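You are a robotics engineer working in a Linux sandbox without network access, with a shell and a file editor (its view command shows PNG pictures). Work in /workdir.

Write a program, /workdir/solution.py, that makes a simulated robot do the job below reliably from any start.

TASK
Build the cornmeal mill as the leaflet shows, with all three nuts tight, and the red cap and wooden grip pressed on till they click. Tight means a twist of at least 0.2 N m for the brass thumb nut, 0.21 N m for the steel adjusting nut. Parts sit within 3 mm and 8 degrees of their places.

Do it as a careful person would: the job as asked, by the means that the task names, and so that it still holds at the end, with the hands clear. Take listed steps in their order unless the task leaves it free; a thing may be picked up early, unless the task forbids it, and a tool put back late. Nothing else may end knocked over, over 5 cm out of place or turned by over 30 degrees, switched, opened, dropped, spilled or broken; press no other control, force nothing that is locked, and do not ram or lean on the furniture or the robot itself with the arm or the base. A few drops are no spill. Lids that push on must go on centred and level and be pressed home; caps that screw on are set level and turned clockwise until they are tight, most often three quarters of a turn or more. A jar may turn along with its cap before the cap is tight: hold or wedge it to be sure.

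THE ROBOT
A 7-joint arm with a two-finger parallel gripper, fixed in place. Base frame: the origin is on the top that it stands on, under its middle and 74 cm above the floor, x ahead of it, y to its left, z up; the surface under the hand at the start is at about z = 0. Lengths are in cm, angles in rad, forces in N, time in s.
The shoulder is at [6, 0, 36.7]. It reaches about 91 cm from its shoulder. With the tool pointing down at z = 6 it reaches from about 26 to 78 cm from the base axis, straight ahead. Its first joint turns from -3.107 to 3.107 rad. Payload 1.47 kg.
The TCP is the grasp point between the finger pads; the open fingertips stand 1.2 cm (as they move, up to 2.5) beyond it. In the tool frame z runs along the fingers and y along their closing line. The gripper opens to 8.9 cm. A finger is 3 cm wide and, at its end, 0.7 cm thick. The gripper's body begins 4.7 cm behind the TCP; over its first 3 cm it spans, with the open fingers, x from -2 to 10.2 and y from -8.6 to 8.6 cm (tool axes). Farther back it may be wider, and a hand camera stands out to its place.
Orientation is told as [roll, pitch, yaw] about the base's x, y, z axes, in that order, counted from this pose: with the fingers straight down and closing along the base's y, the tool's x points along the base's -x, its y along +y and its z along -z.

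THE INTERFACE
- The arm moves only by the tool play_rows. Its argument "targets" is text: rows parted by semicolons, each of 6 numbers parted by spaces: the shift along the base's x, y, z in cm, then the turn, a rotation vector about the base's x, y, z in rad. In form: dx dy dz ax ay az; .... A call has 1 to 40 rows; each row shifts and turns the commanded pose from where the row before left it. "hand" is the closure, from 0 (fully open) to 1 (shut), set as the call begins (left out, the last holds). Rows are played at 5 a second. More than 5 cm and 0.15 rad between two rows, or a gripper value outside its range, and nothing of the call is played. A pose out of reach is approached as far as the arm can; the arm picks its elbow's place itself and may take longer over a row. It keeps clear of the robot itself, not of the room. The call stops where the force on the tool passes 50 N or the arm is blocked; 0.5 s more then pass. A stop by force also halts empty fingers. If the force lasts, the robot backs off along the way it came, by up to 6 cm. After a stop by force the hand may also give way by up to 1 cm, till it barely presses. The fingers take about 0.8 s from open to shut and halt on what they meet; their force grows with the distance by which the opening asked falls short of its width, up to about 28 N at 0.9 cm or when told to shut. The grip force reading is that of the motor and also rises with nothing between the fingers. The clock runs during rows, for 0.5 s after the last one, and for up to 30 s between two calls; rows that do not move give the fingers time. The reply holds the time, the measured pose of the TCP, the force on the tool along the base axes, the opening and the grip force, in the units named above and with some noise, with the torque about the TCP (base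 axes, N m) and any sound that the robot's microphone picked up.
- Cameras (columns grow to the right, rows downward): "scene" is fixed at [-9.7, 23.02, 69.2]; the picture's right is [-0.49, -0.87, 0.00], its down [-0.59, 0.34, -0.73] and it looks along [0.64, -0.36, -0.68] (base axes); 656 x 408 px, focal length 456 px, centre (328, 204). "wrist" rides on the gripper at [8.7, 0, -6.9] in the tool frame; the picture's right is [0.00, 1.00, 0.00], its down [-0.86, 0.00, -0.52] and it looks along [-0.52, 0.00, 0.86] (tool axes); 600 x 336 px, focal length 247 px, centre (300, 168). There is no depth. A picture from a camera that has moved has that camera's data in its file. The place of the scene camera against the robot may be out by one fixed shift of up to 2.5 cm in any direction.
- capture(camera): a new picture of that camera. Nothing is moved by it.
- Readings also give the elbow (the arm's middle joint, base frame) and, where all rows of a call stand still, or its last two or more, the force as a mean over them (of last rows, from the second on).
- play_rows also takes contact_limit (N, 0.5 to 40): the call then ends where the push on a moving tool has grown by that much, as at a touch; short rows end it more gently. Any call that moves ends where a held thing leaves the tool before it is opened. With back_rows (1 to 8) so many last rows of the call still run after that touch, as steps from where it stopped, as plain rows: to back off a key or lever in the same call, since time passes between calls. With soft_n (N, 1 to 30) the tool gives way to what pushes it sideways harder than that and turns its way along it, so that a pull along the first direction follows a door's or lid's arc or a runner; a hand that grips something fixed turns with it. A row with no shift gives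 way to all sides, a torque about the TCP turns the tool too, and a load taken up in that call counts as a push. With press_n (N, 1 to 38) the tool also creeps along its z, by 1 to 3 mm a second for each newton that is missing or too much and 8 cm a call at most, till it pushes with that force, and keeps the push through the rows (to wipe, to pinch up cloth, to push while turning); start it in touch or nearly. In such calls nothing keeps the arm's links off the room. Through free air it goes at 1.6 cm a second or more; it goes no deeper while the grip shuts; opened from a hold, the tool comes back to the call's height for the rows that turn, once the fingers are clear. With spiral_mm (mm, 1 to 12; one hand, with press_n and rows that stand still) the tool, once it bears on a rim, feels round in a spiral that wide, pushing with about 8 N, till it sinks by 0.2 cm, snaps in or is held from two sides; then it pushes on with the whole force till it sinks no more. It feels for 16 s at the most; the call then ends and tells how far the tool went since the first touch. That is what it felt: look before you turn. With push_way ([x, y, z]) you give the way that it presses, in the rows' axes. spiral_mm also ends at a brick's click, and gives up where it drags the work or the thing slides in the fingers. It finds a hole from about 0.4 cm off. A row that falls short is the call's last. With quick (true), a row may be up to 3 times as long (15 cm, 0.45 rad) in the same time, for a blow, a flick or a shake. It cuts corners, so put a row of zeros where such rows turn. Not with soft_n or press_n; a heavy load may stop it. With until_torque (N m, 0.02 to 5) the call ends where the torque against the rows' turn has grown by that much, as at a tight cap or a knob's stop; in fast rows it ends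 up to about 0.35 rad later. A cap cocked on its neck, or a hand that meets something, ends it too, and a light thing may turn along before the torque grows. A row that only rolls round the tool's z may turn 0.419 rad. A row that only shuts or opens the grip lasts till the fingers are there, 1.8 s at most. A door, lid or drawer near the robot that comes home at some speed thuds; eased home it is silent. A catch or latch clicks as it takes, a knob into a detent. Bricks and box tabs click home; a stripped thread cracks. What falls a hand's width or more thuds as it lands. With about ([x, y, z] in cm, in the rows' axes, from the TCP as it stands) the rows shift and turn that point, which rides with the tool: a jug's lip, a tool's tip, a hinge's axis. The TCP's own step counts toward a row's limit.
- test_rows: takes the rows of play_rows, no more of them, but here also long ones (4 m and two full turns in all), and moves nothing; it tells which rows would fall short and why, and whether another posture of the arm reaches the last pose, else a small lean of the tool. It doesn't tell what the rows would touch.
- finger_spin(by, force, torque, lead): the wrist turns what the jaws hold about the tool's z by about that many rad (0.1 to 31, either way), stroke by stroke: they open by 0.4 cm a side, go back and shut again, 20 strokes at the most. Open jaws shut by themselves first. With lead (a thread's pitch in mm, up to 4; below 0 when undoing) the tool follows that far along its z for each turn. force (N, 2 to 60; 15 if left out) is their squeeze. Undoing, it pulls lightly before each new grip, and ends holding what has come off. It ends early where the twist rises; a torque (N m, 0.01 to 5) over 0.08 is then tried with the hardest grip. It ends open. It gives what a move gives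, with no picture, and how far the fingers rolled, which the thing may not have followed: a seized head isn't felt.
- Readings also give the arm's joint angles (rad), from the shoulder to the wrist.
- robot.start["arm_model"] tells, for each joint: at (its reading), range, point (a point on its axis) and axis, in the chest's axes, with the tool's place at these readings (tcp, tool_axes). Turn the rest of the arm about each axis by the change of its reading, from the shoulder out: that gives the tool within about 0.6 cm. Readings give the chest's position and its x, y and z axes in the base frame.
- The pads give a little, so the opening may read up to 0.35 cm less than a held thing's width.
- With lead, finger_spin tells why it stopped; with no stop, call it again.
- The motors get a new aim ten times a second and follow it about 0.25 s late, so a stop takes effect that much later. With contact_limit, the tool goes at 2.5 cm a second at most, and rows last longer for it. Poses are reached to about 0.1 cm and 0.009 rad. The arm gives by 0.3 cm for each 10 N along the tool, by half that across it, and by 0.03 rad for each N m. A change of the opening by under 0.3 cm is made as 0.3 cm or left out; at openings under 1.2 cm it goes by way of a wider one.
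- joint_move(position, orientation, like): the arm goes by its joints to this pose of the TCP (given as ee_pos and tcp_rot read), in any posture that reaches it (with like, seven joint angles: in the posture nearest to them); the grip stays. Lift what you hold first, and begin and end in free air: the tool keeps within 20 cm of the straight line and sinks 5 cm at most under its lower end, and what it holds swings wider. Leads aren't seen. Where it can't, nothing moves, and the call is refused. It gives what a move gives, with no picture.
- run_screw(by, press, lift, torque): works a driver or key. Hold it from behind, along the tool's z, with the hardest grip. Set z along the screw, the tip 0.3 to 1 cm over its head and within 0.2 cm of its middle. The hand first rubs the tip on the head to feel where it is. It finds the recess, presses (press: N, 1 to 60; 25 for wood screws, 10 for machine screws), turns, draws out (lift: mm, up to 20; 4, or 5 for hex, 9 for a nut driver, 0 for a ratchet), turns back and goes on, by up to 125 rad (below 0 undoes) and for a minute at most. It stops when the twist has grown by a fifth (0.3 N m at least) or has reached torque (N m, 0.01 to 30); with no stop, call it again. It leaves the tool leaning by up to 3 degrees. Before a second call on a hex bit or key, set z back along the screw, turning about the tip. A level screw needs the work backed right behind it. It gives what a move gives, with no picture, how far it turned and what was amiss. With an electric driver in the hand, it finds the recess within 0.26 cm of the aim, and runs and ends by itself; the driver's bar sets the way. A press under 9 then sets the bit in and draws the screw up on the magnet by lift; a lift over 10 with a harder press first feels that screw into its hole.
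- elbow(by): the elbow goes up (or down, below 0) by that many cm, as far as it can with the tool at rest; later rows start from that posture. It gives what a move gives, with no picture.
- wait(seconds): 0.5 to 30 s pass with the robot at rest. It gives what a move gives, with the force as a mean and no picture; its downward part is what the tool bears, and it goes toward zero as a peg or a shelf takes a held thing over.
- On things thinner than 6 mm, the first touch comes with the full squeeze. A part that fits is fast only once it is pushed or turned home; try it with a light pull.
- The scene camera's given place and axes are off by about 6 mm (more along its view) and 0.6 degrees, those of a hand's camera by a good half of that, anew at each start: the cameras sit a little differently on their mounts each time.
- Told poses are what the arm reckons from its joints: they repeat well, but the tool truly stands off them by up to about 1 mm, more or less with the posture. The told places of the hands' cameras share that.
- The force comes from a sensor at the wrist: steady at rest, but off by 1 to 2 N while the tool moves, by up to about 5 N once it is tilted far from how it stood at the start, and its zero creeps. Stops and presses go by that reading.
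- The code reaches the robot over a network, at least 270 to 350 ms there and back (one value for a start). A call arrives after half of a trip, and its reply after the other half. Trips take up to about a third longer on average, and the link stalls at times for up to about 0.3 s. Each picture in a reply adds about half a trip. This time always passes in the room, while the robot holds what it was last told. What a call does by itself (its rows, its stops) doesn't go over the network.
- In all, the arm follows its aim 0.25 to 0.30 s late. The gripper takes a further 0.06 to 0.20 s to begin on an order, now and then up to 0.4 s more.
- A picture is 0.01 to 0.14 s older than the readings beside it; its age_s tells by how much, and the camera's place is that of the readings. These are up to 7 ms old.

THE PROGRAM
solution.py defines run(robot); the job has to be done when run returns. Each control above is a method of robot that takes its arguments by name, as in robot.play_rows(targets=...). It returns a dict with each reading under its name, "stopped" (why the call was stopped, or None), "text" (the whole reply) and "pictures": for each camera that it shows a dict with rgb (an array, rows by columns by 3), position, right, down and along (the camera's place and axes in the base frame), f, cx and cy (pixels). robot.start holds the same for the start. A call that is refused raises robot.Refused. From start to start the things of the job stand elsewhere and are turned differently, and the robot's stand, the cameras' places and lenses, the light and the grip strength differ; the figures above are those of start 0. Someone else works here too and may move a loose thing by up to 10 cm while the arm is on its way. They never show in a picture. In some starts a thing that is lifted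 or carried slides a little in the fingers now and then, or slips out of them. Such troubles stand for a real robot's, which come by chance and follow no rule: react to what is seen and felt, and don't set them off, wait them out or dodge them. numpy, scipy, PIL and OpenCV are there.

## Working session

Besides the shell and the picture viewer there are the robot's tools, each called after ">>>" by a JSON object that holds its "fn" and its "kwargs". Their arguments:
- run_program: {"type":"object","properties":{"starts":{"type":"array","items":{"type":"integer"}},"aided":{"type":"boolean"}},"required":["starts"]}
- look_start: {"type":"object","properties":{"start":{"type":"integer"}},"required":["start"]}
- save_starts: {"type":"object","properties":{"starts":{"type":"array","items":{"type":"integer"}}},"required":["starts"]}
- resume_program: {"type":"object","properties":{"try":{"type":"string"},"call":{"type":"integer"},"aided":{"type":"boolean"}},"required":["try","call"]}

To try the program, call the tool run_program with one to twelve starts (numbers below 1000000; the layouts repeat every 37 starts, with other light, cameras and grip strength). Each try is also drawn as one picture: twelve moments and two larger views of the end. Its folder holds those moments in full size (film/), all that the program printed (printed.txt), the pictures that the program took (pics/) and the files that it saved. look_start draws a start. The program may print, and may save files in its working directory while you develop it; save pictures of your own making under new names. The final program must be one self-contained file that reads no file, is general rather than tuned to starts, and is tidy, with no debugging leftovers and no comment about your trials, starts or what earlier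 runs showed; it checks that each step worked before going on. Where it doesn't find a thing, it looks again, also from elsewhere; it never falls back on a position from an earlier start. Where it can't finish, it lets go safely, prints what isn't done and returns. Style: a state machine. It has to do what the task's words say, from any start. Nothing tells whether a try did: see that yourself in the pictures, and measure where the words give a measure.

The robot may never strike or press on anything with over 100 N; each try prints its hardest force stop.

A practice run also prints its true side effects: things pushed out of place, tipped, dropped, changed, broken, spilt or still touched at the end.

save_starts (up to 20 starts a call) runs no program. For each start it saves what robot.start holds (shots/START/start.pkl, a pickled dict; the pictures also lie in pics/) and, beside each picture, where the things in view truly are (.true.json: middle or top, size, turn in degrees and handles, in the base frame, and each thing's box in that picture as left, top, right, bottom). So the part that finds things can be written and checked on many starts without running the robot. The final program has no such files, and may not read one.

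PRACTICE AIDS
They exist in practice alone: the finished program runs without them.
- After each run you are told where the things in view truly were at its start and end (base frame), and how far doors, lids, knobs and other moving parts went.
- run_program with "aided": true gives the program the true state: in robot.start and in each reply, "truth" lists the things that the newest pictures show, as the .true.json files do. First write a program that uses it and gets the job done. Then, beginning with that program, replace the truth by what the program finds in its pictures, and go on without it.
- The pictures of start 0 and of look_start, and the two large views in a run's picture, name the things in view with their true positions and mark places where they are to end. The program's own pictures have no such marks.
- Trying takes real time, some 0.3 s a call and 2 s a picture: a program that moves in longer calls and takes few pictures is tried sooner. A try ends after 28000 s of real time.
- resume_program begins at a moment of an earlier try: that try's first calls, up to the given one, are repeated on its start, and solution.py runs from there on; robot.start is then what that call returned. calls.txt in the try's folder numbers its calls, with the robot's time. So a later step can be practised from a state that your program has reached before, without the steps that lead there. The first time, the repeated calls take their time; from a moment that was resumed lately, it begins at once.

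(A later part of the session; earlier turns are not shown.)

```bash
cd /workdir && ls && wc -l src/*.py && cat build.sh ed.py lg.sh
```

```text
__pycache__
build.sh
d1.py
d2.py
d3.py
d4.py
d5.py
dev_spy.py
dev_tail.py
dims.py
e1.py
ed.py
geo.py
hand.py
he.pkl
kin.py
lg.sh
mont.py
ov.py
pf.py
pics
runs
shots
solution.py
src
start0
t1.py
t2.py
t3.py
t4.py
t5.py
t6.py
t7.py
t8.py
t9.py
u1.py
u2.py
v
vt.py
x1.py
x2.py
xlib.py
   72 src/a_head.py
  153 src/b_solids.py
  172 src/c_models.py
  307 src/d_vision.py
   89 src/e_world.py
  283 src/f_arm.py
  253 src/g_plan.py
   98 src/h_scout.py
  314 src/i_job.py
 1741 total
#!/bin/bash
# usage: build.sh final | build.sh "dict(until=3,resume='...')" [experiment.py]
cd /workdir
if [ "$1" = final ]; then cat src/[a-i]_*.py | grep -v '#D$' > solution.py
else (echo "import os; os.environ['OPENBLAS_NUM_THREADS']=os.environ['OMP_NUM_THREADS']='1'"; cat src/[a-i]_*.py dev_spy.py dev_tail.py $2; echo "DEV=${1:-dict()}") > solution.py; fi
python3 -m py_compile solution.py
def sub(f,a,b):
    f='/workdir/src/'+[n for n in __import__('os').listdir('/workdir/src') if n.startswith(f)][0]
    s=open(f).read(); assert s.count(a)==1,(f,s.count(a),a); open(f,'w').write(s.replace(a,b))
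def between(f,a,b,new):
    """replace from the start of a up to (not including) b"""
    f='/workdir/src/'+[n for n in __import__('os').listdir('/workdir/src') if n.startswith(f)][0]
    s=open(f).read(); assert s.count(a)==1,(f,s.count(a),a); i=s.index(a); j=len(s) if b is None else s.index(b,i+1); open(f,'w').write(s[:i]+new+s[j:])
#!/bin/bash
# lg.sh run [from-pattern] : log without the call lines;  lg.sh run a b : calls a..b
f=/workdir/runs/$1/log.txt
if [ -z "$2" ]; then grep -v '^  #' $f | cut -c1-${W:-200}; else awk -v a=$2 -v b=$3 '/^  #/{n=substr($1,2)+0} n>=a&&n<=b' $f | sed 's/play_rows //; s/targets: //; s/\b0\.0\b/0/g; s/, / /g; s/contact_limit/cl/; s/ \(-\?\)0\./ \1./g; s/ 0 0 0\]/]/g' | cut -c1-${W:-260}; fi
```

```bash
cd /workdir && cat src/a_head.py src/b_solids.py src/c_models.py
```

```text
"""Builds the cornmeal mill of the leaflet. Lengths are in cm, angles in rad, forces in N."""
import functools
import math

import cv2
import numpy as np
from scipy.spatial import ConvexHull
from scipy.spatial.transform import Rotation

PI = math.pi
UP = np.array([0.0, 0.0, 1.0])


# ---------------------------------------------------------------- poses (4 x 4 matrices)

def rot(vector):
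    return cv2.Rodrigues(np.asarray(vector, float))[0]


def rotvec(matrix):
    return Rotation.from_matrix(matrix).as_rotvec()


def pose(position=(0, 0, 0), axes=None):
    result = np.eye(4)
    result[:3, 3] = position
    if axes is not None:
        result[:3, :3] = axes
    return result


def upright(x=0.0, y=0.0, z=0.0, yaw=0.0):
    return pose((x, y, z), rot((0, 0, yaw)))


def shifted(frame, shift):
    return pose(frame[:3, 3] + shift, frame[:3, :3])


def nudged(frame, change):
    """The frame shifted by change[:3] and turned about its origin by change[3:6], both in the outer axes."""
    return pose(frame[:3, 3] + change[:3], rot(change[3:6]) @ frame[:3, :3])


def change_to(frame, target):
    return np.r_[target[:3, 3] - frame[:3, 3], rotvec(target[:3, :3] @ frame[:3, :3].T)]


def inv(frame):
    return pose(-frame[:3, :3].T @ frame[:3, 3], frame[:3, :3].T)


def apply(frame, points):
    return np.asarray(points, float) @ frame[:3, :3].T + frame[:3, 3]


def yaw_of(frame):
    return math.atan2(frame[1, 0], frame[0, 0])


def lean_of(frame):
    return math.acos(min(1.0, max(-1.0, frame[2, 2])))


def wrap(angle, period=2 * PI):
    return (angle + period / 2) % period - period / 2


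def norm(vector):
    return float(np.linalg.norm(vector))


# ---------------------------------------------------------------- solids and their edges

def line_samples(a, b, step):
    a, b = np.asarray(a, float), np.asarray(b, float)
    count = max(1, int(norm(b - a) / step + 0.37))
    points = a + (np.arange(count)[:, None] + 0.5) / count * (b - a)
    return points, np.tile((b - a) / norm(b - a), (count, 1))


def circle_samples(radius, z, at, step):
    count = max(14, min(72, int(2 * PI * radius / step + 0.37)))
    angle = (np.arange(count) + 0.5) * 2 * PI / count
    cos, sin, zero = np.cos(angle), np.sin(angle), np.zeros(count)
    return np.c_[at[0] + radius * cos, at[1] + radius * sin, zero + z], np.c_[-sin, cos, zero]


def ring_of(corners, z):
    points = [(*corner, z) for corner in corners]
    return list(zip(points, points[1:] + points[:1]))


def oblong(x0, x1, y0, y1):
    return [(x0, y0), (x1, y0), (x1, y1), (x0, y1)]


def hexagon(radius):
    return [(radius * math.cos(PI / 6 + k * PI / 3), radius * math.sin(PI / 6 + k * PI / 3)) for k in range(6)]


class Lines:
    """Straight edges without a body."""
    planes = None

    def __init__(self, segments):
        self.segments = segments

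    def edges(self, eye, step):
        return [line_samples(a, b, step) for a, b in self.segments]


class Hole:
    """The rim of a round hole."""
    planes = None

    def __init__(self, radius, z, at=(0, 0)):
        self.radius, self.z, self.at = radius, z, at

    def edges(self, eye, step):
        return [circle_samples(self.radius, self.z, self.at, step / 2)]


class Hull(Lines):
    """The convex body on some corners; only the given segments count as its visible edges."""

    def __init__(self, corners, segments=()):
        super().__init__(segments)
        corners = np.asarray(corners, float)
        hull = ConvexHull(corners)
        faces, first = np.unique(hull.equations.round(5), axis=0, return_index=True)
        self.planes = hull.equations[first] * [1, 1, 1, -1]
        on_face = np.abs(corners @ faces[:, :3].T + faces[:, 3]) < 2e-3
        self.frame = [(corners[i], corners[j]) for i in hull.vertices for j in hull.vertices
                      if i < j and np.sum(on_face[i] & on_face[j]) > 1]
        self.corners = corners[hull.vertices]

    def skin(self, step):
        return np.vstack([self.corners, self.corners.mean(0)] + [line_samples(a, b, step)[0] for a, b in self.frame])


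class Round:
    """An upright cylinder or cone; `rims` tells whether its lower and its upper rim show as edges."""

    def __init__(self, radius, z0, z1, top=None, at=(0, 0), rims=(True, True)):
        self.r0, self.r1 = radius, radius if top is None else top
        self.z0, self.z1, self.at, self.rims = z0, z1, np.asarray(at, float), rims
        self.slope = (self.r1 - self.r0) / (z1 - z0)
        angle = np.arange(20) * PI / 10
        normals = np.c_[np.cos(angle), np.sin(angle), np.full(20, -self.slope)]
        offsets = normals[:, :2] @ self.at + 0.985 * self.r0 - self.slope * z0
        sides = np.c_[normals, offsets] / math.hypot(1, self.slope)
        self.planes = np.vstack([sides, [0, 0, 1, z1], [0, 0, -1, -z0]])

    def side(self, angle, step):
        way = np.array([math.cos(angle), math.sin(angle)])
        return line_samples([*(self.at + self.r0 * way), self.z0], [*(self.at + self.r1 * way), self.z1], step)

    def edges(self, eye, step):
        found = [circle_samples(r, z, self.at, step)
                 for r, z, shown in zip((self.r0, self.r1), (self.z0, self.z1), self.rims) if shown]
        away = eye[:2] - self.at
        ratio = (self.r0 + self.slope * (eye[2] - self.z0)) / max(norm(away), 1e-6)
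        if abs(ratio) < 0.97:
            found += [self.side(math.atan2(away[1], away[0]) + sign * math.acos(ratio), step) for sign in (-1, 1)]
        return found

    def skin(self, step):
        return np.vstack([circle_samples(self.r0, self.z0, self.at, step)[0],
                          circle_samples(self.r1, self.z1, self.at, step)[0], [*self.at, (self.z0 + self.z1) / 2]]
                         + [self.side(k * PI / 3, step)[0] for k in range(6)])


def prism(corners, z0, z1, shown=True):
    segments = ring_of(corners, z0) + ring_of(corners, z1) + [((*c, z0), (*c, z1)) for c in corners]
    return Hull([(*c, z) for c in corners for z in (z0, z1)], segments if shown else ())


def block(x0, x1, y0, y1, z0, z1, shown=True):
    return prism(oblong(x0, x1, y0, y1), z0, z1, shown)


class Shape:
    """Solids and bodiless edges that make up one rigid thing. `step` is the spacing of its edge samples."""

    def __init__(self, pieces, step=0.2):
        self.pieces, self.step = pieces, step
        self.solids = [piece for piece in pieces if piece.planes is not None]
        self.skin = np.vstack([solid.skin(max(0.5, step)) for solid in self.solids] or [np.zeros((1, 3))])
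        self.low, self.high = self.skin.min(0), self.skin.max(0)
        self.middle, self.radius = (self.low + self.high) / 2, norm(self.high - self.low) / 2

    def hides(self, points, eye, grow=-0.02):
        """Which of the points the shape hides from the eye (all in its own frame)."""
        result = np.zeros(len(points), bool)
        rays = points - eye
        share = np.clip(rays @ (self.middle - eye) / (np.sum(rays * rays, 1) + 1e-9), 0, 1)
        if np.all(np.linalg.norm(eye + share[:, None] * rays - self.middle, axis=1) > self.radius + 0.2):
            return result
        for solid in self.solids:
            normals, offsets = solid.planes[:, :3], solid.planes[:, 3] + grow
            start = points @ normals.T - offsets
            change = normals @ eye - offsets - start
            change[np.abs(change) < 1e-9] = 1e-9
            crossing = -start / change
            enter = np.where(change < 0, crossing, 0).max(1)
            leave = np.where(change > 0, crossing, 1).min(1)
            result |= np.maximum(enter, 0) < np.minimum(leave, 0.88)
        return result

    def edges(self, eye, step=None):
        """Points on the edges that the eye sees, and the edges' directions there."""
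        found = [edge for piece in self.pieces for edge in piece.edges(eye, step or self.step)]
        points, tangents = np.vstack([e[0] for e in found]), np.vstack([e[1] for e in found])
        seen = ~self.hides(points, eye)
        return points[seen], tangents[seen]

    def distance(self, points, cap=3.0):
        """About how near the nearest of the points comes, up to `cap`; below zero if one is inside."""
        points = points[np.all((points > self.low - cap) & (points < self.high + cap), axis=1)]
        if not len(points):
            return cap
        return min(cap, *(float((points @ s.planes[:, :3].T - s.planes[:, 3]).max(1).min()) for s in self.solids))


# ---------------------------------------------------------------- the robot's own shape (tool frame)

PAD_HALF = 1.5
WIDEST = 8.9
CAMERA_PITCH = 0.5433
CAMERA_MOUNT = pose((8.663, 0, -6.957), rot((0, -CAMERA_PITCH, 0)) @ rot((0, 0, PI / 2)))
ARM_AXIS = np.array([6.0, 0.0, 0.0])


def fingertip(opening):
    """How far the fingertips stand beyond the TCP: they swing on links of 5.5 cm."""
    return math.sqrt(5.5 ** 2 - (opening / 2 - 0.9) ** 2) - 3.0


@functools.lru_cache(maxsize=None)
def pads(opening):
    tip, gap = fingertip(opening), opening / 2
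    return Shape([block(-PAD_HALF, PAD_HALF, *sorted((side * gap, side * (gap + 0.7))), tip - 3.9, tip)
                  for side in (-1, 1)])


@functools.lru_cache(maxsize=None)
def hand(opening):
    """All of the hand but its pads."""
    tip, gap = fingertip(opening), opening / 2
    reach = np.interp(opening, (0, 2.7, 5.7, WIDEST), (5.0, 6.2, 7.5, 8.6))
    level = np.interp(opening, (0, 2.7, 5.7, WIDEST), (-4.0, -4.3, -5.0, -6.4))
    palm = [(x * s, y * t, z) for x, y, z in ((2.0, 4.6, -4.7), (2.3, 5.1, -5.6), (3.75, 4.7, -14), (3.75, 3.8, -15))
            for s in (-1, 1) for t in (-1, 1)]
    lens = [(x, y, z) for x in (-1.25, 1.25) for y in (-1.25, 1.25) for z in (-2.5, -0.2)]
    strut = [(x, y, z + t) for x, z in ((3.2, -12.4), (8.4, -8.9)) for y in (-0.5, 0.5) for t in (-0.5, 0.5)]
    pieces = [Hull(palm), Hull(apply(CAMERA_MOUNT, lens)), Hull(strut), block(-5.6, -3, -1.7, 1.7, -11.7, -8.2),
              Round(4.0, -19, -15), block(-1, 1, -5.4, -3, -17.5, -15.4)]
    for side in (-1, 1):
        knuckle = [(gap + 0.1, tip - 3.9), (gap + 1.5, tip - 3.8), (gap + 1.6, tip - 5), (gap * 0.3 + 0.2, -4.9),
                   (gap * 0.3 + 1.8, -5.5)]
        link = [(gap + 1.0, tip - 4.2), (gap + 3.5, tip - 5.3), (reach, level), (reach - 0.4, level - 1),
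                (4.5, level - 2.4)]
        pieces += [block(-0.95, 0.95, *sorted((side * (gap + 0.7), side * (gap + 1.25))), tip - 4.2, tip - 0.95),
                   Hull([(x, side * y, z) for y, z in knuckle for x in (-1.55, 1.55)]),
                   Hull([(x, side * y, z) for y, z in link for x in (-0.7, 0.7)])]
    return Shape(pieces, 0.7)


def finger_edges(opening):
    """The fingers' outline as the wrist camera sees it."""
    tip, segments = fingertip(opening), []
    for side in (-1, 1):
        face = side * (opening / 2 + 0.02)
        segments += [((1.5, face + side * 0.24, tip - 0.15), (1.5, face + side * 0.58, tip - 0.15)),
                     ((1.2, face, tip - 0.12), (-1.2, face, tip - 0.12)),
                     ((-1.48, face, tip - 0.4), (-1.48, face, tip - 3.0))]
    return Shape([Lines(segments)], 0.12)


# the robot's stand, with the margin that the arm keeps from it by itself
STAND = Shape([block(-13, 14.1, -14.3, 24.3, 4.5, 11.8), Round(11.3, 0, 6), Round(5.6, 10, 42, at=(6, 0)),
               Round(3.2, 10, 70, at=(0, 16))], 1.0)


# ---------------------------------------------------------------- the things (each in its own frame, foot at z = 0)

class Kind:
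    """What a thing looks like: its shape, its colour at the `probes`, and the turn after which it looks
    the same (0 if it is round). It is searched for by its `outline` from above, at places `grid` apart."""

    def __init__(self, name, shape, colour, probes, period=0.0, grid=0.3):
        self.name, self.shape, self.colour, self.period, self.grid = name, shape, colour, period, grid
        self.probes = np.array(probes, float)
        self.height = float(shape.high[2])
        points, tangents = shape.edges(np.array([0, -1.0, 500.0]))
        chosen = np.flatnonzero((np.abs(tangents[:, 2]) < 0.95) & (points[:, 2] > 0.05))
        chosen = chosen[(np.arange(min(40, len(chosen))) * 0.618 % 1 * len(chosen)).astype(int)]
        self.outline = points[chosen], tangents[chosen]


def around(radius, z):
    return [(radius * math.cos(k * PI / 3), radius * math.sin(k * PI / 3), z) for k in range(6)]


def disc(name, colour, radius, height, bore):
    return Kind(name, Shape([Round(radius, 0, height), Hole(bore, height)], 0.15), colour,
                around((radius + bore) / 2, height))


def tray(name, colour, rim):
    sides = ((-12.5, 12.5, -15.5, -14.8), (-12.5, 12.5, 14.8, 15.5), (-12.5, -11.8, -15.5, 15.5),
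             (11.8, 12.5, -15.5, 15.5))
    outline = [((x, -13.5, rim + 0.01), (x, 13.5, rim + 0.01)) for x in (-12.45, 12.45)]
    outline += [((-10.5, y, rim + 0.01), (10.5, y, rim + 0.01)) for y in (-15.45, 15.45)]
    pieces = [block(*side, 0, rim, shown=False) for side in sides]
    shape = Shape(pieces + [Lines(outline)], 0.7)
    probes = [(x, y, TRAY_FLOOR + 0.05) for x in (-10.5, -3.5, 3.5, 10.5) for y in (-13.5, -4.5, 4.5, 13.5)]
    return Kind(name, shape, colour, probes, PI, 1.0)


def on_leaflet(x, up, off=0.0):
    return x, up * math.sin(LEAFLET_LEAN) - off, up * math.cos(LEAFLET_LEAN)


TRAY_FLOOR = 0.4
DECK, APRON, SLOT_TOP, SLOT_MOUTH = 6.18, 1.13, 4.49, -6.5
SPINDLE_TOP, STUD_TOP, STUD_X, DOWEL_X, CRANK_PIN_X = 20.45, 8.4, 7.5, 1.8, 7.5
KNOB_END = 6.6
LEAFLET_LEAN, LEAFLET_HALF, LEAFLET_UP = 0.52, 21.7, 31.0

BASE = Kind("mill base", Shape(
    [block(-9.48, 9.48, -9.98, 6.48, 0.46, APRON), block(-9.48, 9.48, -6.48, 6.48, SLOT_TOP, DECK),
     block(-9.48, -3.46, -6.47, 6.47, APRON, SLOT_TOP), block(3.46, 9.48, -6.47, 6.47, APRON, SLOT_TOP),
     block(-3.5, 3.5, 2.2, 6.48, APRON, SLOT_TOP, shown=False),
     Round(0.38, DECK, SPINDLE_TOP - 0.1, rims=(False, True))]
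    + [Hole(0.51, DECK, (x, 0)) for x in (-DOWEL_X, DOWEL_X)]
    + [Round(0.26, DECK, STUD_TOP - 0.04, at=(x, 0), rims=(False, False)) for x in (-STUD_X, STUD_X)], 0.4),
    "dark", [(x, y, DECK) for x in (-8, -4, 4, 8) for y in (-5, 5)] + [(x, -9, APRON) for x in (-7, 7)],
    2 * PI, 0.8)
LEAFLET = Kind("leaflet", Shape(
    [Hull([p for x in (-LEAFLET_HALF, LEAFLET_HALF)
           for p in (on_leaflet(x, 0), on_leaflet(x, LEAFLET_UP), (x, 18, 0))]),
     Lines([(on_leaflet(x, 0, 0.05), on_leaflet(x, LEAFLET_UP, 0.05)) for x in (-LEAFLET_HALF, LEAFLET_HALF)]
           + [(on_leaflet(-LEAFLET_HALF, up, 0.05), on_leaflet(LEAFLET_HALF, up, 0.05))
              for up in (0.1, LEAFLET_UP)])], 1.0),
    "pale", [on_leaflet(x, up, 0.1) for x in (-20, -12.5, -4, 4, 12.5, 20) for up in (1.5, 9.5, 17)],
    2 * PI, 1.5)
WALL = Shape([block(-70, 70, 18.5, 30, 0, 90)], 5.0)
GREY_TRAY, YELLOW_TRAY = tray("grey tray", "grey", 1.6), tray("yellow tray", "lemon", 1.2)
RACK = Kind("dowel rack", Shape([block(-4.5, 4.5, -2, 2, 0, 1.12)], 0.3), "wood",
            [(x, y, 1.12) for x in (-3.8, 0, 3.8) for y in (-1.3, 1.3)], PI, 0.5)
BOX = Kind("scoop box", Shape(
    [block(-3.25, 3.25, -4.15, 4.15, 0, 2.72), Lines(ring_of(oblong(-2.95, 2.95, -3.85, 3.85), 2.72)),
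     block(-0.78, 0.78, -6.47, -4.15, 0.55, 2.43)], 0.3),
    "brass", [(0, y, 2.43) for y in (-4.9, -5.4, -5.9)], 2 * PI, 0.5)
DOWEL = Kind("dowel", Shape([Round(0.49, 0, 2.94, rims=(False, True))], 0.12), "grey", [(0, 0, 3.0)])
LOWER = Kind("lower burr", Shape([Round(2.87, 0, 1.77), Hole(0.44, 1.77)]
                                 + [Hole(0.53, 1.77, (x, 0)) for x in (-DOWEL_X, DOWEL_X)]),
             "grey", around(1.0, 1.77), PI)
BEARING = disc("bearing", "bronze", 1.06, 0.88, 0.42)
UPPER = Kind("upper burr", Shape([Round(2.88, 0, 1.57), Round(1.14, 1.57, 7.34), prism(hexagon(0.9), 7.34, 8.61),
                                  Hole(0.42, 8.61)]), "grey", around(2.0, 1.57), PI / 3)
HOUSING = Kind("housing", Shape(
    [Round(3.67, 0, 4.12), Round(2.59, 4.12, 5.78), Hole(2.19, 5.78), block(-8.78, 8.78, -1.19, 1.19, 0, 0.62)]
    + [Hole(0.35, 0.62, (x, 0)) for x in (-STUD_X, STUD_X)], 0.3), "green", around(3.15, 4.12), PI, 0.5)
THUMB_NUT = disc("thumb nut", "brass", 1.21, 1.76, 0.3)
HOPPER = Kind("hopper", Shape([Round(2.14, 0.88, 4.2, top=4.71, rims=(False, True)), Hole(4.28, 4.2),
                               Round(2.1, 0, 0.88, rims=(False, False))], 0.3), "pale", around(3.9, 4.2), grid=0.4)
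CRANK = Kind("crank", Shape(
    [Round(1.7, 0, 1.18), Lines(ring_of(hexagon(0.946), 1.18)),
     Hull([(x, y, z) for x in (1.4, 8.49) for y in (-0.75, 0.75) for z in (0, 1.18)],
          [pair for z in (0, 1.18) for pair in ring_of(oblong(1.6, 8.49, -0.75, 0.75), z)[:3]]),
     Round(0.395, 1.18, 3.5, at=(CRANK_PIN_X, 0), rims=(False, True))]),
    "green", [(x, 0, 1.18) for x in (-1.3, 1.5, 3, 4.5, 6)], 2 * PI, 0.5)
SPACER = disc("spacer", "dark", 1.45, 0.85, 0.43)
STEEL_NUT = disc("adjusting nut", "grey", 1.52, 1.36, 0.395)
GRIP = Kind("wooden grip", Shape([Round(1.08, 0, 2.7, rims=(True, False)),
                                  Round(1.15, 2.7, 3.4, top=1.47, rims=(False, False)),
                                  Round(1.47, 3.4, 4.2, rims=(False, True)),
                                  Round(1.3, 4.2, 4.8, top=0.6, rims=(False, False))], 0.15),
            "wood", around(0.8, 4.5))
CAP = Kind("red cap", Shape([Round(0.87, 0, 1.3), Round(0.75, 1.3, 1.7, top=0.3, rims=(False, False))], 0.12),
           "red", around(0.45, 1.5))


class Thing:
    """A thing at a known place."""

    def __init__(self, kind, frame):
        self.kind, self.frame, self.fitted = kind, frame, False

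    @property
    def position(self):
        return self.frame[:3, 3]
```

```bash
cd /workdir && cat src/d_vision.py src/e_world.py
```

```text
# ---------------------------------------------------------------- seeing

# colour name: (hue from, hue to in degrees, least saturation, most saturation, most brightness)
COLOURS = {
    "dark": (0, 360, 0.0, 0.42, 0.62), "grey": (0, 360, 0.0, 0.24, 1.0), "pale": (0, 360, 0.0, 0.36, 1.0),
    "lemon": (40, 80, 0.14, 0.62, 1.0), "wood": (12, 50, 0.2, 0.75, 1.0), "brass": (33, 64, 0.3, 1.0, 1.0),
    "bronze": (8, 50, 0.4, 1.0, 1.0), "green": (85, 185, 0.15, 1.0, 1.0), "red": (335, 375, 0.35, 1.0, 1.0),
}


def sample(image, uv, method=cv2.INTER_LINEAR):
    """The image's values at pixel places of any shape (..., 2)."""
    flat = (uv.reshape(-1, 2) - 0.5).astype(np.float32)
    padded = np.concatenate([flat, np.zeros((-len(flat) % 512, 2), np.float32)]).reshape(-1, 512, 2)
    values = cv2.remap(image, padded, None, method, borderMode=cv2.BORDER_REPLICATE)
    return values.reshape(-1, *image.shape[2:])[:len(flat)].reshape(*uv.shape[:-1], *image.shape[2:])


class View:
    """A wrist picture with the place that it was taken from."""

    def __init__(self, picture, opening, correction):
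        axes = Rotation.from_matrix(np.array([picture[key] for key in ("right", "down", "along")], float).T)
        self.told = pose(picture["position"], axes.as_matrix())
        self.tool = self.told @ inv(CAMERA_MOUNT)
        self.focal, self.centre = picture["f"], np.array([picture["cx"], picture["cy"]])
        self.lens = np.array([[self.focal, 0, picture["cx"]], [0, self.focal, picture["cy"]], [0, 0, 1.0]])
        self.correct(correction)
        self.image = cv2.GaussianBlur(np.asarray(picture["rgb"], np.float32), (0, 0), 0.6)
        self.size = np.array(self.image.shape[1::-1])
        self.opening = round(opening, 1)
        self.exact_opening = opening
        self.screens = [(pads(self.opening), self.tool), (hand(self.opening), self.tool)]
        self.cache = {}

    def correct(self, correction):
        """Takes the camera to stand off its told place by `correction`."""
        self.camera = self.told @ correction
        self.back = inv(self.camera)

    def pixels(self, in_camera):
        return in_camera[..., :2] / np.maximum(in_camera[..., 2:], 0.5) * self.focal + self.centre

    def project(self, points, shift=(0, 0, 0)):
        """The pixels of points (n x 3) that are shifted by `shift`; those behind the camera come out mirrored."""
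        matrix = self.lens @ self.back[:3]
        matrix[:, 3] += matrix[:, :3] @ shift
        return cv2.perspectiveTransform(points[None], matrix)[0]

    def shows(self, points, screens=()):
        """Which of the points are in the picture and not hidden."""
        shown = self.inside(self.project(points)) & (apply(self.back, points)[:, 2] > 2)
        shown[shown] = ~self.screened(points[shown], screens)
        return shown

    def inside(self, uv, margin=3):
        return np.all((uv > margin) & (uv < self.size - margin), axis=-1)

    def scale(self, point):
        """Pixels to the centimetre at a point."""
        return self.focal / max(1.0, apply(self.back, point)[2])

    def screened(self, points, things=()):
        """Which points the hand or one of the things hides."""
        result = np.zeros(len(points), bool)
        if not len(points):
            return result
        for grow, screens in ((0.12, self.screens), (0.0, [(thing.kind.shape, thing.frame) for thing in things])):
            for shape, frame in screens:
                back = inv(frame)
                result |= shape.hides(apply(back, points), apply(back, self.camera[:3, 3]), grow - 0.03)
        return result

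    def colour(self, name):
        """Per pixel: 1 for the colour, 0 for another, and 0.5 on the hand."""
        if name not in self.cache:
            hue, saturation, value = cv2.split(cv2.cvtColor(self.image / 255, cv2.COLOR_RGB2HSV))
            first, last, least, most, brightest = COLOURS[name]
            mask = (((hue - first) % 360 <= last - first) & (saturation >= least) & (saturation <= most)
                    & (value <= brightest)).astype(np.float32)
            mask[self.hand_mask()] = 0.5
            mask[[0, -1]] = mask[:, [0, -1]] = 0.5
            self.cache[name] = mask
        return self.cache[name]

    def hand_mask(self):
        if "hand" not in self.cache:
            mask = np.zeros(self.image.shape[:2], np.uint8)
            for shape, frame in self.screens:
                for solid in shape.solids:
                    points = apply(self.back @ frame, solid.skin(1.0))
                    if np.sum(points[:, 2] > 2) > 2:
                        outline = cv2.convexHull(self.pixels(points[points[:, 2] > 2]).astype(np.int32))
                        cv2.fillConvexPoly(mask, outline, 1)
            self.cache["hand"] = cv2.dilate(mask, np.ones((7, 7), np.uint8)) > 0
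        return self.cache["hand"]

    def directions(self, blur):
        """Per pixel: the doubled angle of the edge direction as a vector, of length near 1 on a clear edge."""
        if blur not in self.cache:
            du, dv = (cv2.Sobel(self.image, cv2.CV_32F, *order, scale=1 / 8) for order in ((1, 0), (0, 1)))
            uu, vv, uv = (cv2.GaussianBlur(np.sum(a * b, 2), (0, 0), blur) for a, b in ((du, du), (dv, dv), (du, dv)))
            floor = (1.5 + 0.022 * cv2.GaussianBlur(self.image.mean(2), (0, 0), 2)) ** 2
            field = np.dstack([vv - uu, -2 * uv]) / (uu + vv + floor)[..., None]
            field[self.hand_mask()] = 0
            field[[0, -1]] = field[:, [0, -1]] = 0
            self.cache[blur] = field
        return self.cache[blur]

    def edge_support(self, uv, along, blur):
        """How well the picture's edges agree with edges through `uv` in the directions `along`: -1 to 1."""
        field = sample(self.directions(blur), uv)
        du, dv = along[..., 0], along[..., 1]
        return (field[..., 0] * (du * du - dv * dv) + field[..., 1] * 2 * du * dv) / (du * du + dv * dv + 1e-12)

    def nearest_edges(self, uv, normals, radius):
        """For each place: how far along its normal the best edge lies, and how clear it is (0 to 1)."""
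        steps = np.arange(-radius - 1, radius + 1.01, 0.5)
        across = np.c_[-normals[:, 1], normals[:, 0]]
        places = uv[:, None] + steps[None, :, None] * normals[:, None]
        profile = sum(sample(self.image, places + k * across[:, None], cv2.INTER_CUBIC) for k in (-1, 0, 1)) / 3
        slope = np.linalg.norm(profile[:, 2:] - profile[:, :-2], axis=2)
        steps, inner = steps[2:-2], slope[:, 1:-1]
        merit = np.where((inner >= slope[:, :-2]) & (inner >= slope[:, 2:]),
                         inner * np.exp(-(steps / radius) ** 2), 0)
        rows, best = np.arange(len(uv)), merit.argmax(1)
        before, peak, after = slope[rows, best], slope[rows, best + 1], slope[rows, best + 2]
        offset = steps[best] + np.clip(0.25 * (before - after) / np.minimum(before - 2 * peak + after, -1e-6), -0.3, 0.3)
        clear = np.clip(peak / (6 + 0.1 * profile.mean((1, 2))), 0, 1)
        return offset, np.where(merit.max(1) > 0, clear, 0)


class Sighting:
    """A shape looked for in a view. `place` gives its pose in the camera's frame from the unknowns of a fit."""

    def __init__(self, view, shape, place, screens=(), bare=False):
        self.view, self.shape, self.place, self.screens, self.bare = view, shape, place, screens, bare

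    def select(self, unknowns):
        """Chooses the edge points that show, and returns their pixels and directions."""
        view, in_camera = self.view, self.place(unknowns)
        step = max(self.shape.step, 1.5 * apply(in_camera, self.shape.middle)[2] / view.focal)
        points, tangents = self.shape.edges(inv(in_camera)[:3, 3], step)
        uv = view.pixels(apply(in_camera, points))
        along = view.pixels(apply(in_camera, points + 0.01 * tangents)) - uv
        shown = view.inside(uv) & (apply(in_camera, points)[:, 2] > 2)
        if not self.bare:
            shown[shown] = ~view.screened(apply(view.camera @ in_camera, points[shown]), self.screens)
        self.points, self.share = points[shown], float(shown.mean())
        return uv[shown], along[shown] / (np.linalg.norm(along[shown], axis=1)[:, None] + 1e-12)


def fit(sightings, spread, radii, start=None):
    """Finds the unknowns (about zero, within `spread`) that lay the shapes' edges on the pictures' edges.
    Each round looks for the edges within the next of the `radii` (pixels)."""
    spread = np.asarray(spread, float)
    unknowns = np.zeros(len(spread)) if start is None else np.array(start, float)
    for radius in radii:
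        errors, slopes, weights = [], [], []
        for sighting in sightings:
            uv, along = sighting.select(unknowns)
            if len(uv) < 6:
                continue
            normals = np.c_[along[:, 1], -along[:, 0]]
            offset, clear = sighting.view.nearest_edges(uv, normals, radius)
            moved = [sighting.view.pixels(apply(sighting.place(unknowns + 1e-4 * nudge), sighting.points))
                     for nudge in np.eye(len(spread))]
            slopes.append(np.stack([np.sum((m - uv) * normals, 1) for m in moved], 1) * 1e4)
            errors.append(-offset)
            weights.append(clear ** 2)
        if not errors:
            break
        errors, slopes, weights = np.concatenate(errors), np.vstack(slopes), np.concatenate(weights)
        prior, change = 2.0 / spread ** 2, np.zeros(len(spread))
        for _ in range(8):
            robust = weights / (1 + ((errors + slopes @ change) / max(0.5, radius / 4)) ** 2)
            change = -np.linalg.solve(slopes.T @ (slopes * robust[:, None]) + np.diag(prior),
                                      slopes.T @ (robust * errors) + prior * unknowns)
        unknowns += change
    return unknowns


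def agreement(sightings, unknowns):
    """How well the fitted edges are borne out (up to 1), and the largest share of a shape's edges that shows."""
    support = [np.zeros(4)]
    for sighting in sightings:
        uv, along = sighting.select(unknowns)
        if len(uv):
            support.append(sighting.view.edge_support(uv, along, 0.6))
    return float(np.concatenate(support).mean()), max(sighting.share for sighting in sightings)


def locate(kind, guess, views, screens=(), shift=0.5, turn=0.1, rise=1e-4, lean=1e-5, radii=(5, 3, 2, 1.5)):
    """Fits a thing's pose near a guess. Returns the pose, the agreement and the share of it that shows."""
    sightings = [Sighting(view, kind.shape, lambda u, back=view.back: back @ nudged(guess, u), screens)
                 for view in views]
    unknowns = fit(sightings, (shift, shift, rise, lean, lean, turn if kind.period else 1e-5), radii)
    return (nudged(guess, unknowns), *agreement(sightings, unknowns))


def colour_share(kind, frame, views, screens=()):
    """The share of a thing's visible probes that has its colour."""
    probes, hits = apply(frame, kind.probes + [0, 0, 0.05]), [np.full(1, 0.5)]
    for view in views:
        uv = view.project(probes)[view.shows(probes, screens)]
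        if len(uv):
            hits.append(sample(view.colour(kind.colour), uv))
    return float(np.concatenate(hits).mean())


def merits(kind, view, places, yaws):
    """How much the view suggests the kind standing at each of the places (n x 3), for each of the yaws."""
    result = np.zeros((len(yaws), len(places)), np.float32)
    middles = apply(view.back, places + kind.shape.middle * UP)
    seen = np.flatnonzero(view.inside(view.pixels(middles), -30) & (middles[:, 2] > 5))
    places, blur = places.astype(np.float32), 1.0 if kind.grid < 0.35 else 2.0 if kind.grid < 0.9 else 3.5
    result[:, seen] = -0.25
    for row, yaw in zip(result, yaws):
        axes, index, spots = rot((0, 0, yaw)), seen, places[seen]
        misses, support = np.zeros((2, len(seen)), np.float32)
        for count, probe in enumerate(kind.probes @ axes.T, 1):
            if len(index):
                misses += 1 - sample(view.colour(kind.colour), view.project(spots, probe), cv2.INTER_NEAREST)
            if len(index) and count > 0.5 * len(kind.probes):
                keep = np.flatnonzero(misses <= 0.5 * len(kind.probes))
                index, spots, misses, support = index[keep], spots[keep], misses[keep], support[keep]
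        for count, (point, tangent) in enumerate(zip(*(part @ axes.T for part in kind.outline)), 1):
            if len(index):
                uv = view.project(spots, point)
                support += view.edge_support(uv, view.project(spots, point + 0.1 * tangent) - uv, blur)
            if len(index) and count % 8 == 0:
                keep = np.flatnonzero(support > 0.1 * count)
                index, spots, misses, support = index[keep], spots[keep], misses[keep], support[keep]
        row[index] = support / len(kind.outline[0]) - 0.3 * misses / len(kind.probes)
    return result


def proposals(kind, views, places, count):
    """The poses among the places at which the views together suggest the kind most, best first."""
    reach = np.linalg.norm(kind.outline[0][:, :2], axis=1).max()
    turns = 1 if kind.period < 1.1 else int(kind.period * reach / (1.6 * kind.grid)) + 1
    yaws = np.arange(turns) * kind.period / turns
    most, total, votes = np.zeros((3, turns, len(places)), np.float32)
    for view in views:
        merit = merits(kind, view, places, yaws)
        most, total, votes = np.maximum(most, merit), total + merit, votes + (merit != 0)
    merit = (most + total / (1 + votes)).ravel()
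    hopeful, best = np.flatnonzero(merit > 0.15), []
    for k in hopeful[np.argsort(-merit[hopeful])[:60 * count]]:
        yaw, place = yaws[k // len(places)], places[k % len(places)]
        if len(best) < count and all(norm(place - frame[:3, 3]) > 3 * kind.grid + 0.3
                                     or abs(wrap(yaw - yaw_of(frame), kind.period or 1)) > 0.4 for frame in best):
            best.append(upright(*place, yaw))
    return best


def best_views(kind, frame, views, screens, count):
    """The views that show most of a thing."""
    points = apply(frame, kind.outline[0][:12])
    ranked = sorted(((view.shows(points, screens).sum() * view.scale(frame[:3, 3]), view) for view in views),
                    key=lambda entry: -entry[0])
    return [view for value, view in ranked[:count] if value > 0]


def calibrate(base, views):
    """Fits the base's pose and the camera's true place on the hand to views from all sides."""
    def correction(u):
        return pose(u[6:9], rot(u[9:12]))

    sightings = [Sighting(view, BASE.shape, lambda u, told=view.told: inv(told @ correction(u)) @ nudged(base, u))
                 for view in views]
    spread = (1, 1, 0.03, 3e-4, 3e-4, 0.05, 0.4, 0.4, 0.6, 0.01, 0.01, 0.01)
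    unknowns = fit(sightings, spread, (7, 5, 3, 2))
    sightings += [Sighting(view, finger_edges(view.exact_opening), lambda u: inv(CAMERA_MOUNT @ correction(u)),
                           bare=True) for view in views]
    unknowns = fit(sightings, spread, (3, 2, 1.5, 1.5), unknowns)
    return nudged(base, unknowns), correction(unknowns), agreement(sightings[:len(views)], unknowns)[0]


def measure_hold(thing, grasp, before, after, screens):
    """A thing's pose in the tool's frame, from a view before the fingers closed on it and one after. In closing
    they draw it into their middle, and turn the box's flat sides parallel to them."""
    def held(u):
        frame, middle = inv(after.tool) @ nudged(thing.frame, u), grasp.frame[:3, 3]
        place = apply(frame, middle) * (1, 0, 1)
        return pose(place) @ inv(grasp.frame) if thing.kind is BOX else shifted(frame, place - apply(frame, middle))

    sightings = [Sighting(before, thing.kind.shape, lambda u: before.back @ nudged(thing.frame, u), screens),
                 Sighting(after, thing.kind.shape, lambda u: after.back @ after.tool @ held(u), screens)]
    unknowns = fit(sightings, (0.2, 0.2, 0.03, 1e-5, 1e-5, 0.05 if thing.kind.period else 1e-5), (4, 2.5, 1.5, 1.5))
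    print('measure', unknowns[[0, 1, 2, 5]], agreement(sightings[1:], unknowns))  #D
    return held(0 * unknowns)


def track_hold(kind, held, view):
    """The held thing's pose in the tool's frame, allowing for a slip between the pads."""
    pivot, mount = pose((0, 0, fingertip(view.opening) - 0.7)), view.back @ view.tool

    def slipped(u):
        return nudged(pivot, u) @ inv(pivot) @ held

    sightings = [Sighting(view, kind.shape, lambda u: mount @ slipped(u))]
    unknowns = fit(sightings, (0.3, 0.02, 0.3, 0.01, 0.1, 0.01), (8, 5, 3, 2, 1.5))
    print('track', unknowns, agreement(sightings, unknowns), agreement(sightings, 0 * unknowns))  #D
    return held


# ---------------------------------------------------------------- what stands where

def gap(shape, frame, other, other_frame, cap=3.0):
    """About how far two shapes are apart, up to `cap`."""
    relative = inv(other_frame) @ frame
    apart = norm(apply(relative, shape.middle) - other.middle) - shape.radius - other.radius
    if apart > cap:
        return cap
    near = other.distance(apply(relative, shape.skin), cap)
    return near if near < -0.3 else min(near, shape.distance(apply(inv(relative), other.skin), cap))


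class World:
    """The things found so far."""

    def __init__(self):
        self.things = []

    def all(self, *kinds):
        return [thing for thing in self.things if thing.kind in kinds]

    def first(self, kind):
        return next(iter(self.all(kind)), None)

    def screens(self, *but):
        """The things that can hide others."""
        return [thing for thing in self.things if thing not in but and thing.kind not in TRAYS]

    def floor(self, points):
        """The height of the table, or of a tray's floor, under the points."""
        points = np.atleast_2d(points)
        heights = np.zeros(len(points))
        for thing in self.all(*TRAYS):
            local = apply(inv(thing.frame), np.c_[points[:, :2], heights])
            heights[np.all(np.abs(local[:, :2]) < thing.kind.shape.high[:2], axis=1)] = TRAY_FLOOR
        return heights

    def places(self, grid, near=None, within=None):
        """A grid of places where things can stand: round a point, or all over the arm's reach."""
        centre, radius = (ARM_AXIS, 94.0) if near is None else (near, within)
        steps = np.arange(-radius, radius + 1e-6, grid)
        points = np.stack(np.meshgrid(centre[0] + steps, centre[1] + steps, [0.0]), -1).reshape(-1, 3)
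        points = points[(np.linalg.norm(points[:, :2] - centre[:2], axis=1) <= radius) & (points[:, 0] > 0)]
        for thing in self.all(BASE, LEAFLET):
            local, shape = apply(inv(thing.frame), points)[:, :2], thing.kind.shape
            points = points[np.any((local < shape.low[:2]) | (local > shape.high[:2]), axis=1)]
        points[:, 2] = self.floor(points)
        return points

    def rate(self, kind, guess, views, but=()):
        """Fits a thing near a guess. Returns how sure that is (up to 1) and its pose."""
        screens = self.screens(*but)
        views = best_views(kind, guess, views, screens, 5)
        if not views:
            return 0.0, guess
        widest = min(9.0, max(4.0, 2 * kind.grid * views[0].scale(guess[:3, 3])))
        radii = np.geomspace(widest, 1.5, 4 + (widest > 5)).round(1)
        frame, agreed, share = locate(kind, guess, views, screens, shift=2 * kind.grid, turn=0.2, radii=radii)
        colour = colour_share(kind, frame, views, screens)
        return agreed * min(1.0, 0.3 + share) * (0.35 + 0.65 * colour), frame

    def search(self, kinds, views, near=None, within=None):
        """Adds those of the kinds (one entry for each thing wanted) that the views show; returns the new things."""
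        rated = []
        for kind in dict.fromkeys(kinds):
            places = self.places(kind.grid, near, within)
            if kind in (BASE, LEAFLET, *TRAYS):
                places[:, 2] = 0
            rated += [(*self.rate(kind, guess, views), kind)
                      for guess in proposals(kind, views, places, 3 + kinds.count(kind))]
        wanted, found = list(kinds), []
        for sureness, frame, kind in sorted(rated, key=lambda entry: -entry[0]):
            free = kind in TRAYS and all(norm(frame[:3, 3] - other.position) > 22 for other in self.all(*TRAYS))
            free = free or kind not in TRAYS and all(
                gap(kind.shape, frame, other.kind.shape, other.frame) > -0.15 for other in self.screens())
            DEBUG.append((kind.name, round(sureness, 2), frame[:2, 3].round(1).tolist(), round(math.degrees(yaw_of(frame))), free and kind in wanted))  #D
            if sureness > SURE and kind in wanted and free:
                wanted.remove(kind)
                found.append(Thing(kind, frame))
                self.things.append(found[-1])
        return found


DEBUG = []  #D
SURE = 0.3
TRAYS = (GREY_TRAY, YELLOW_TRAY)
PARTS = [BOX, LOWER, BEARING, UPPER, HOUSING, THUMB_NUT, THUMB_NUT, HOPPER, CRANK, SPACER, STEEL_NUT, GRIP, CAP]
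```

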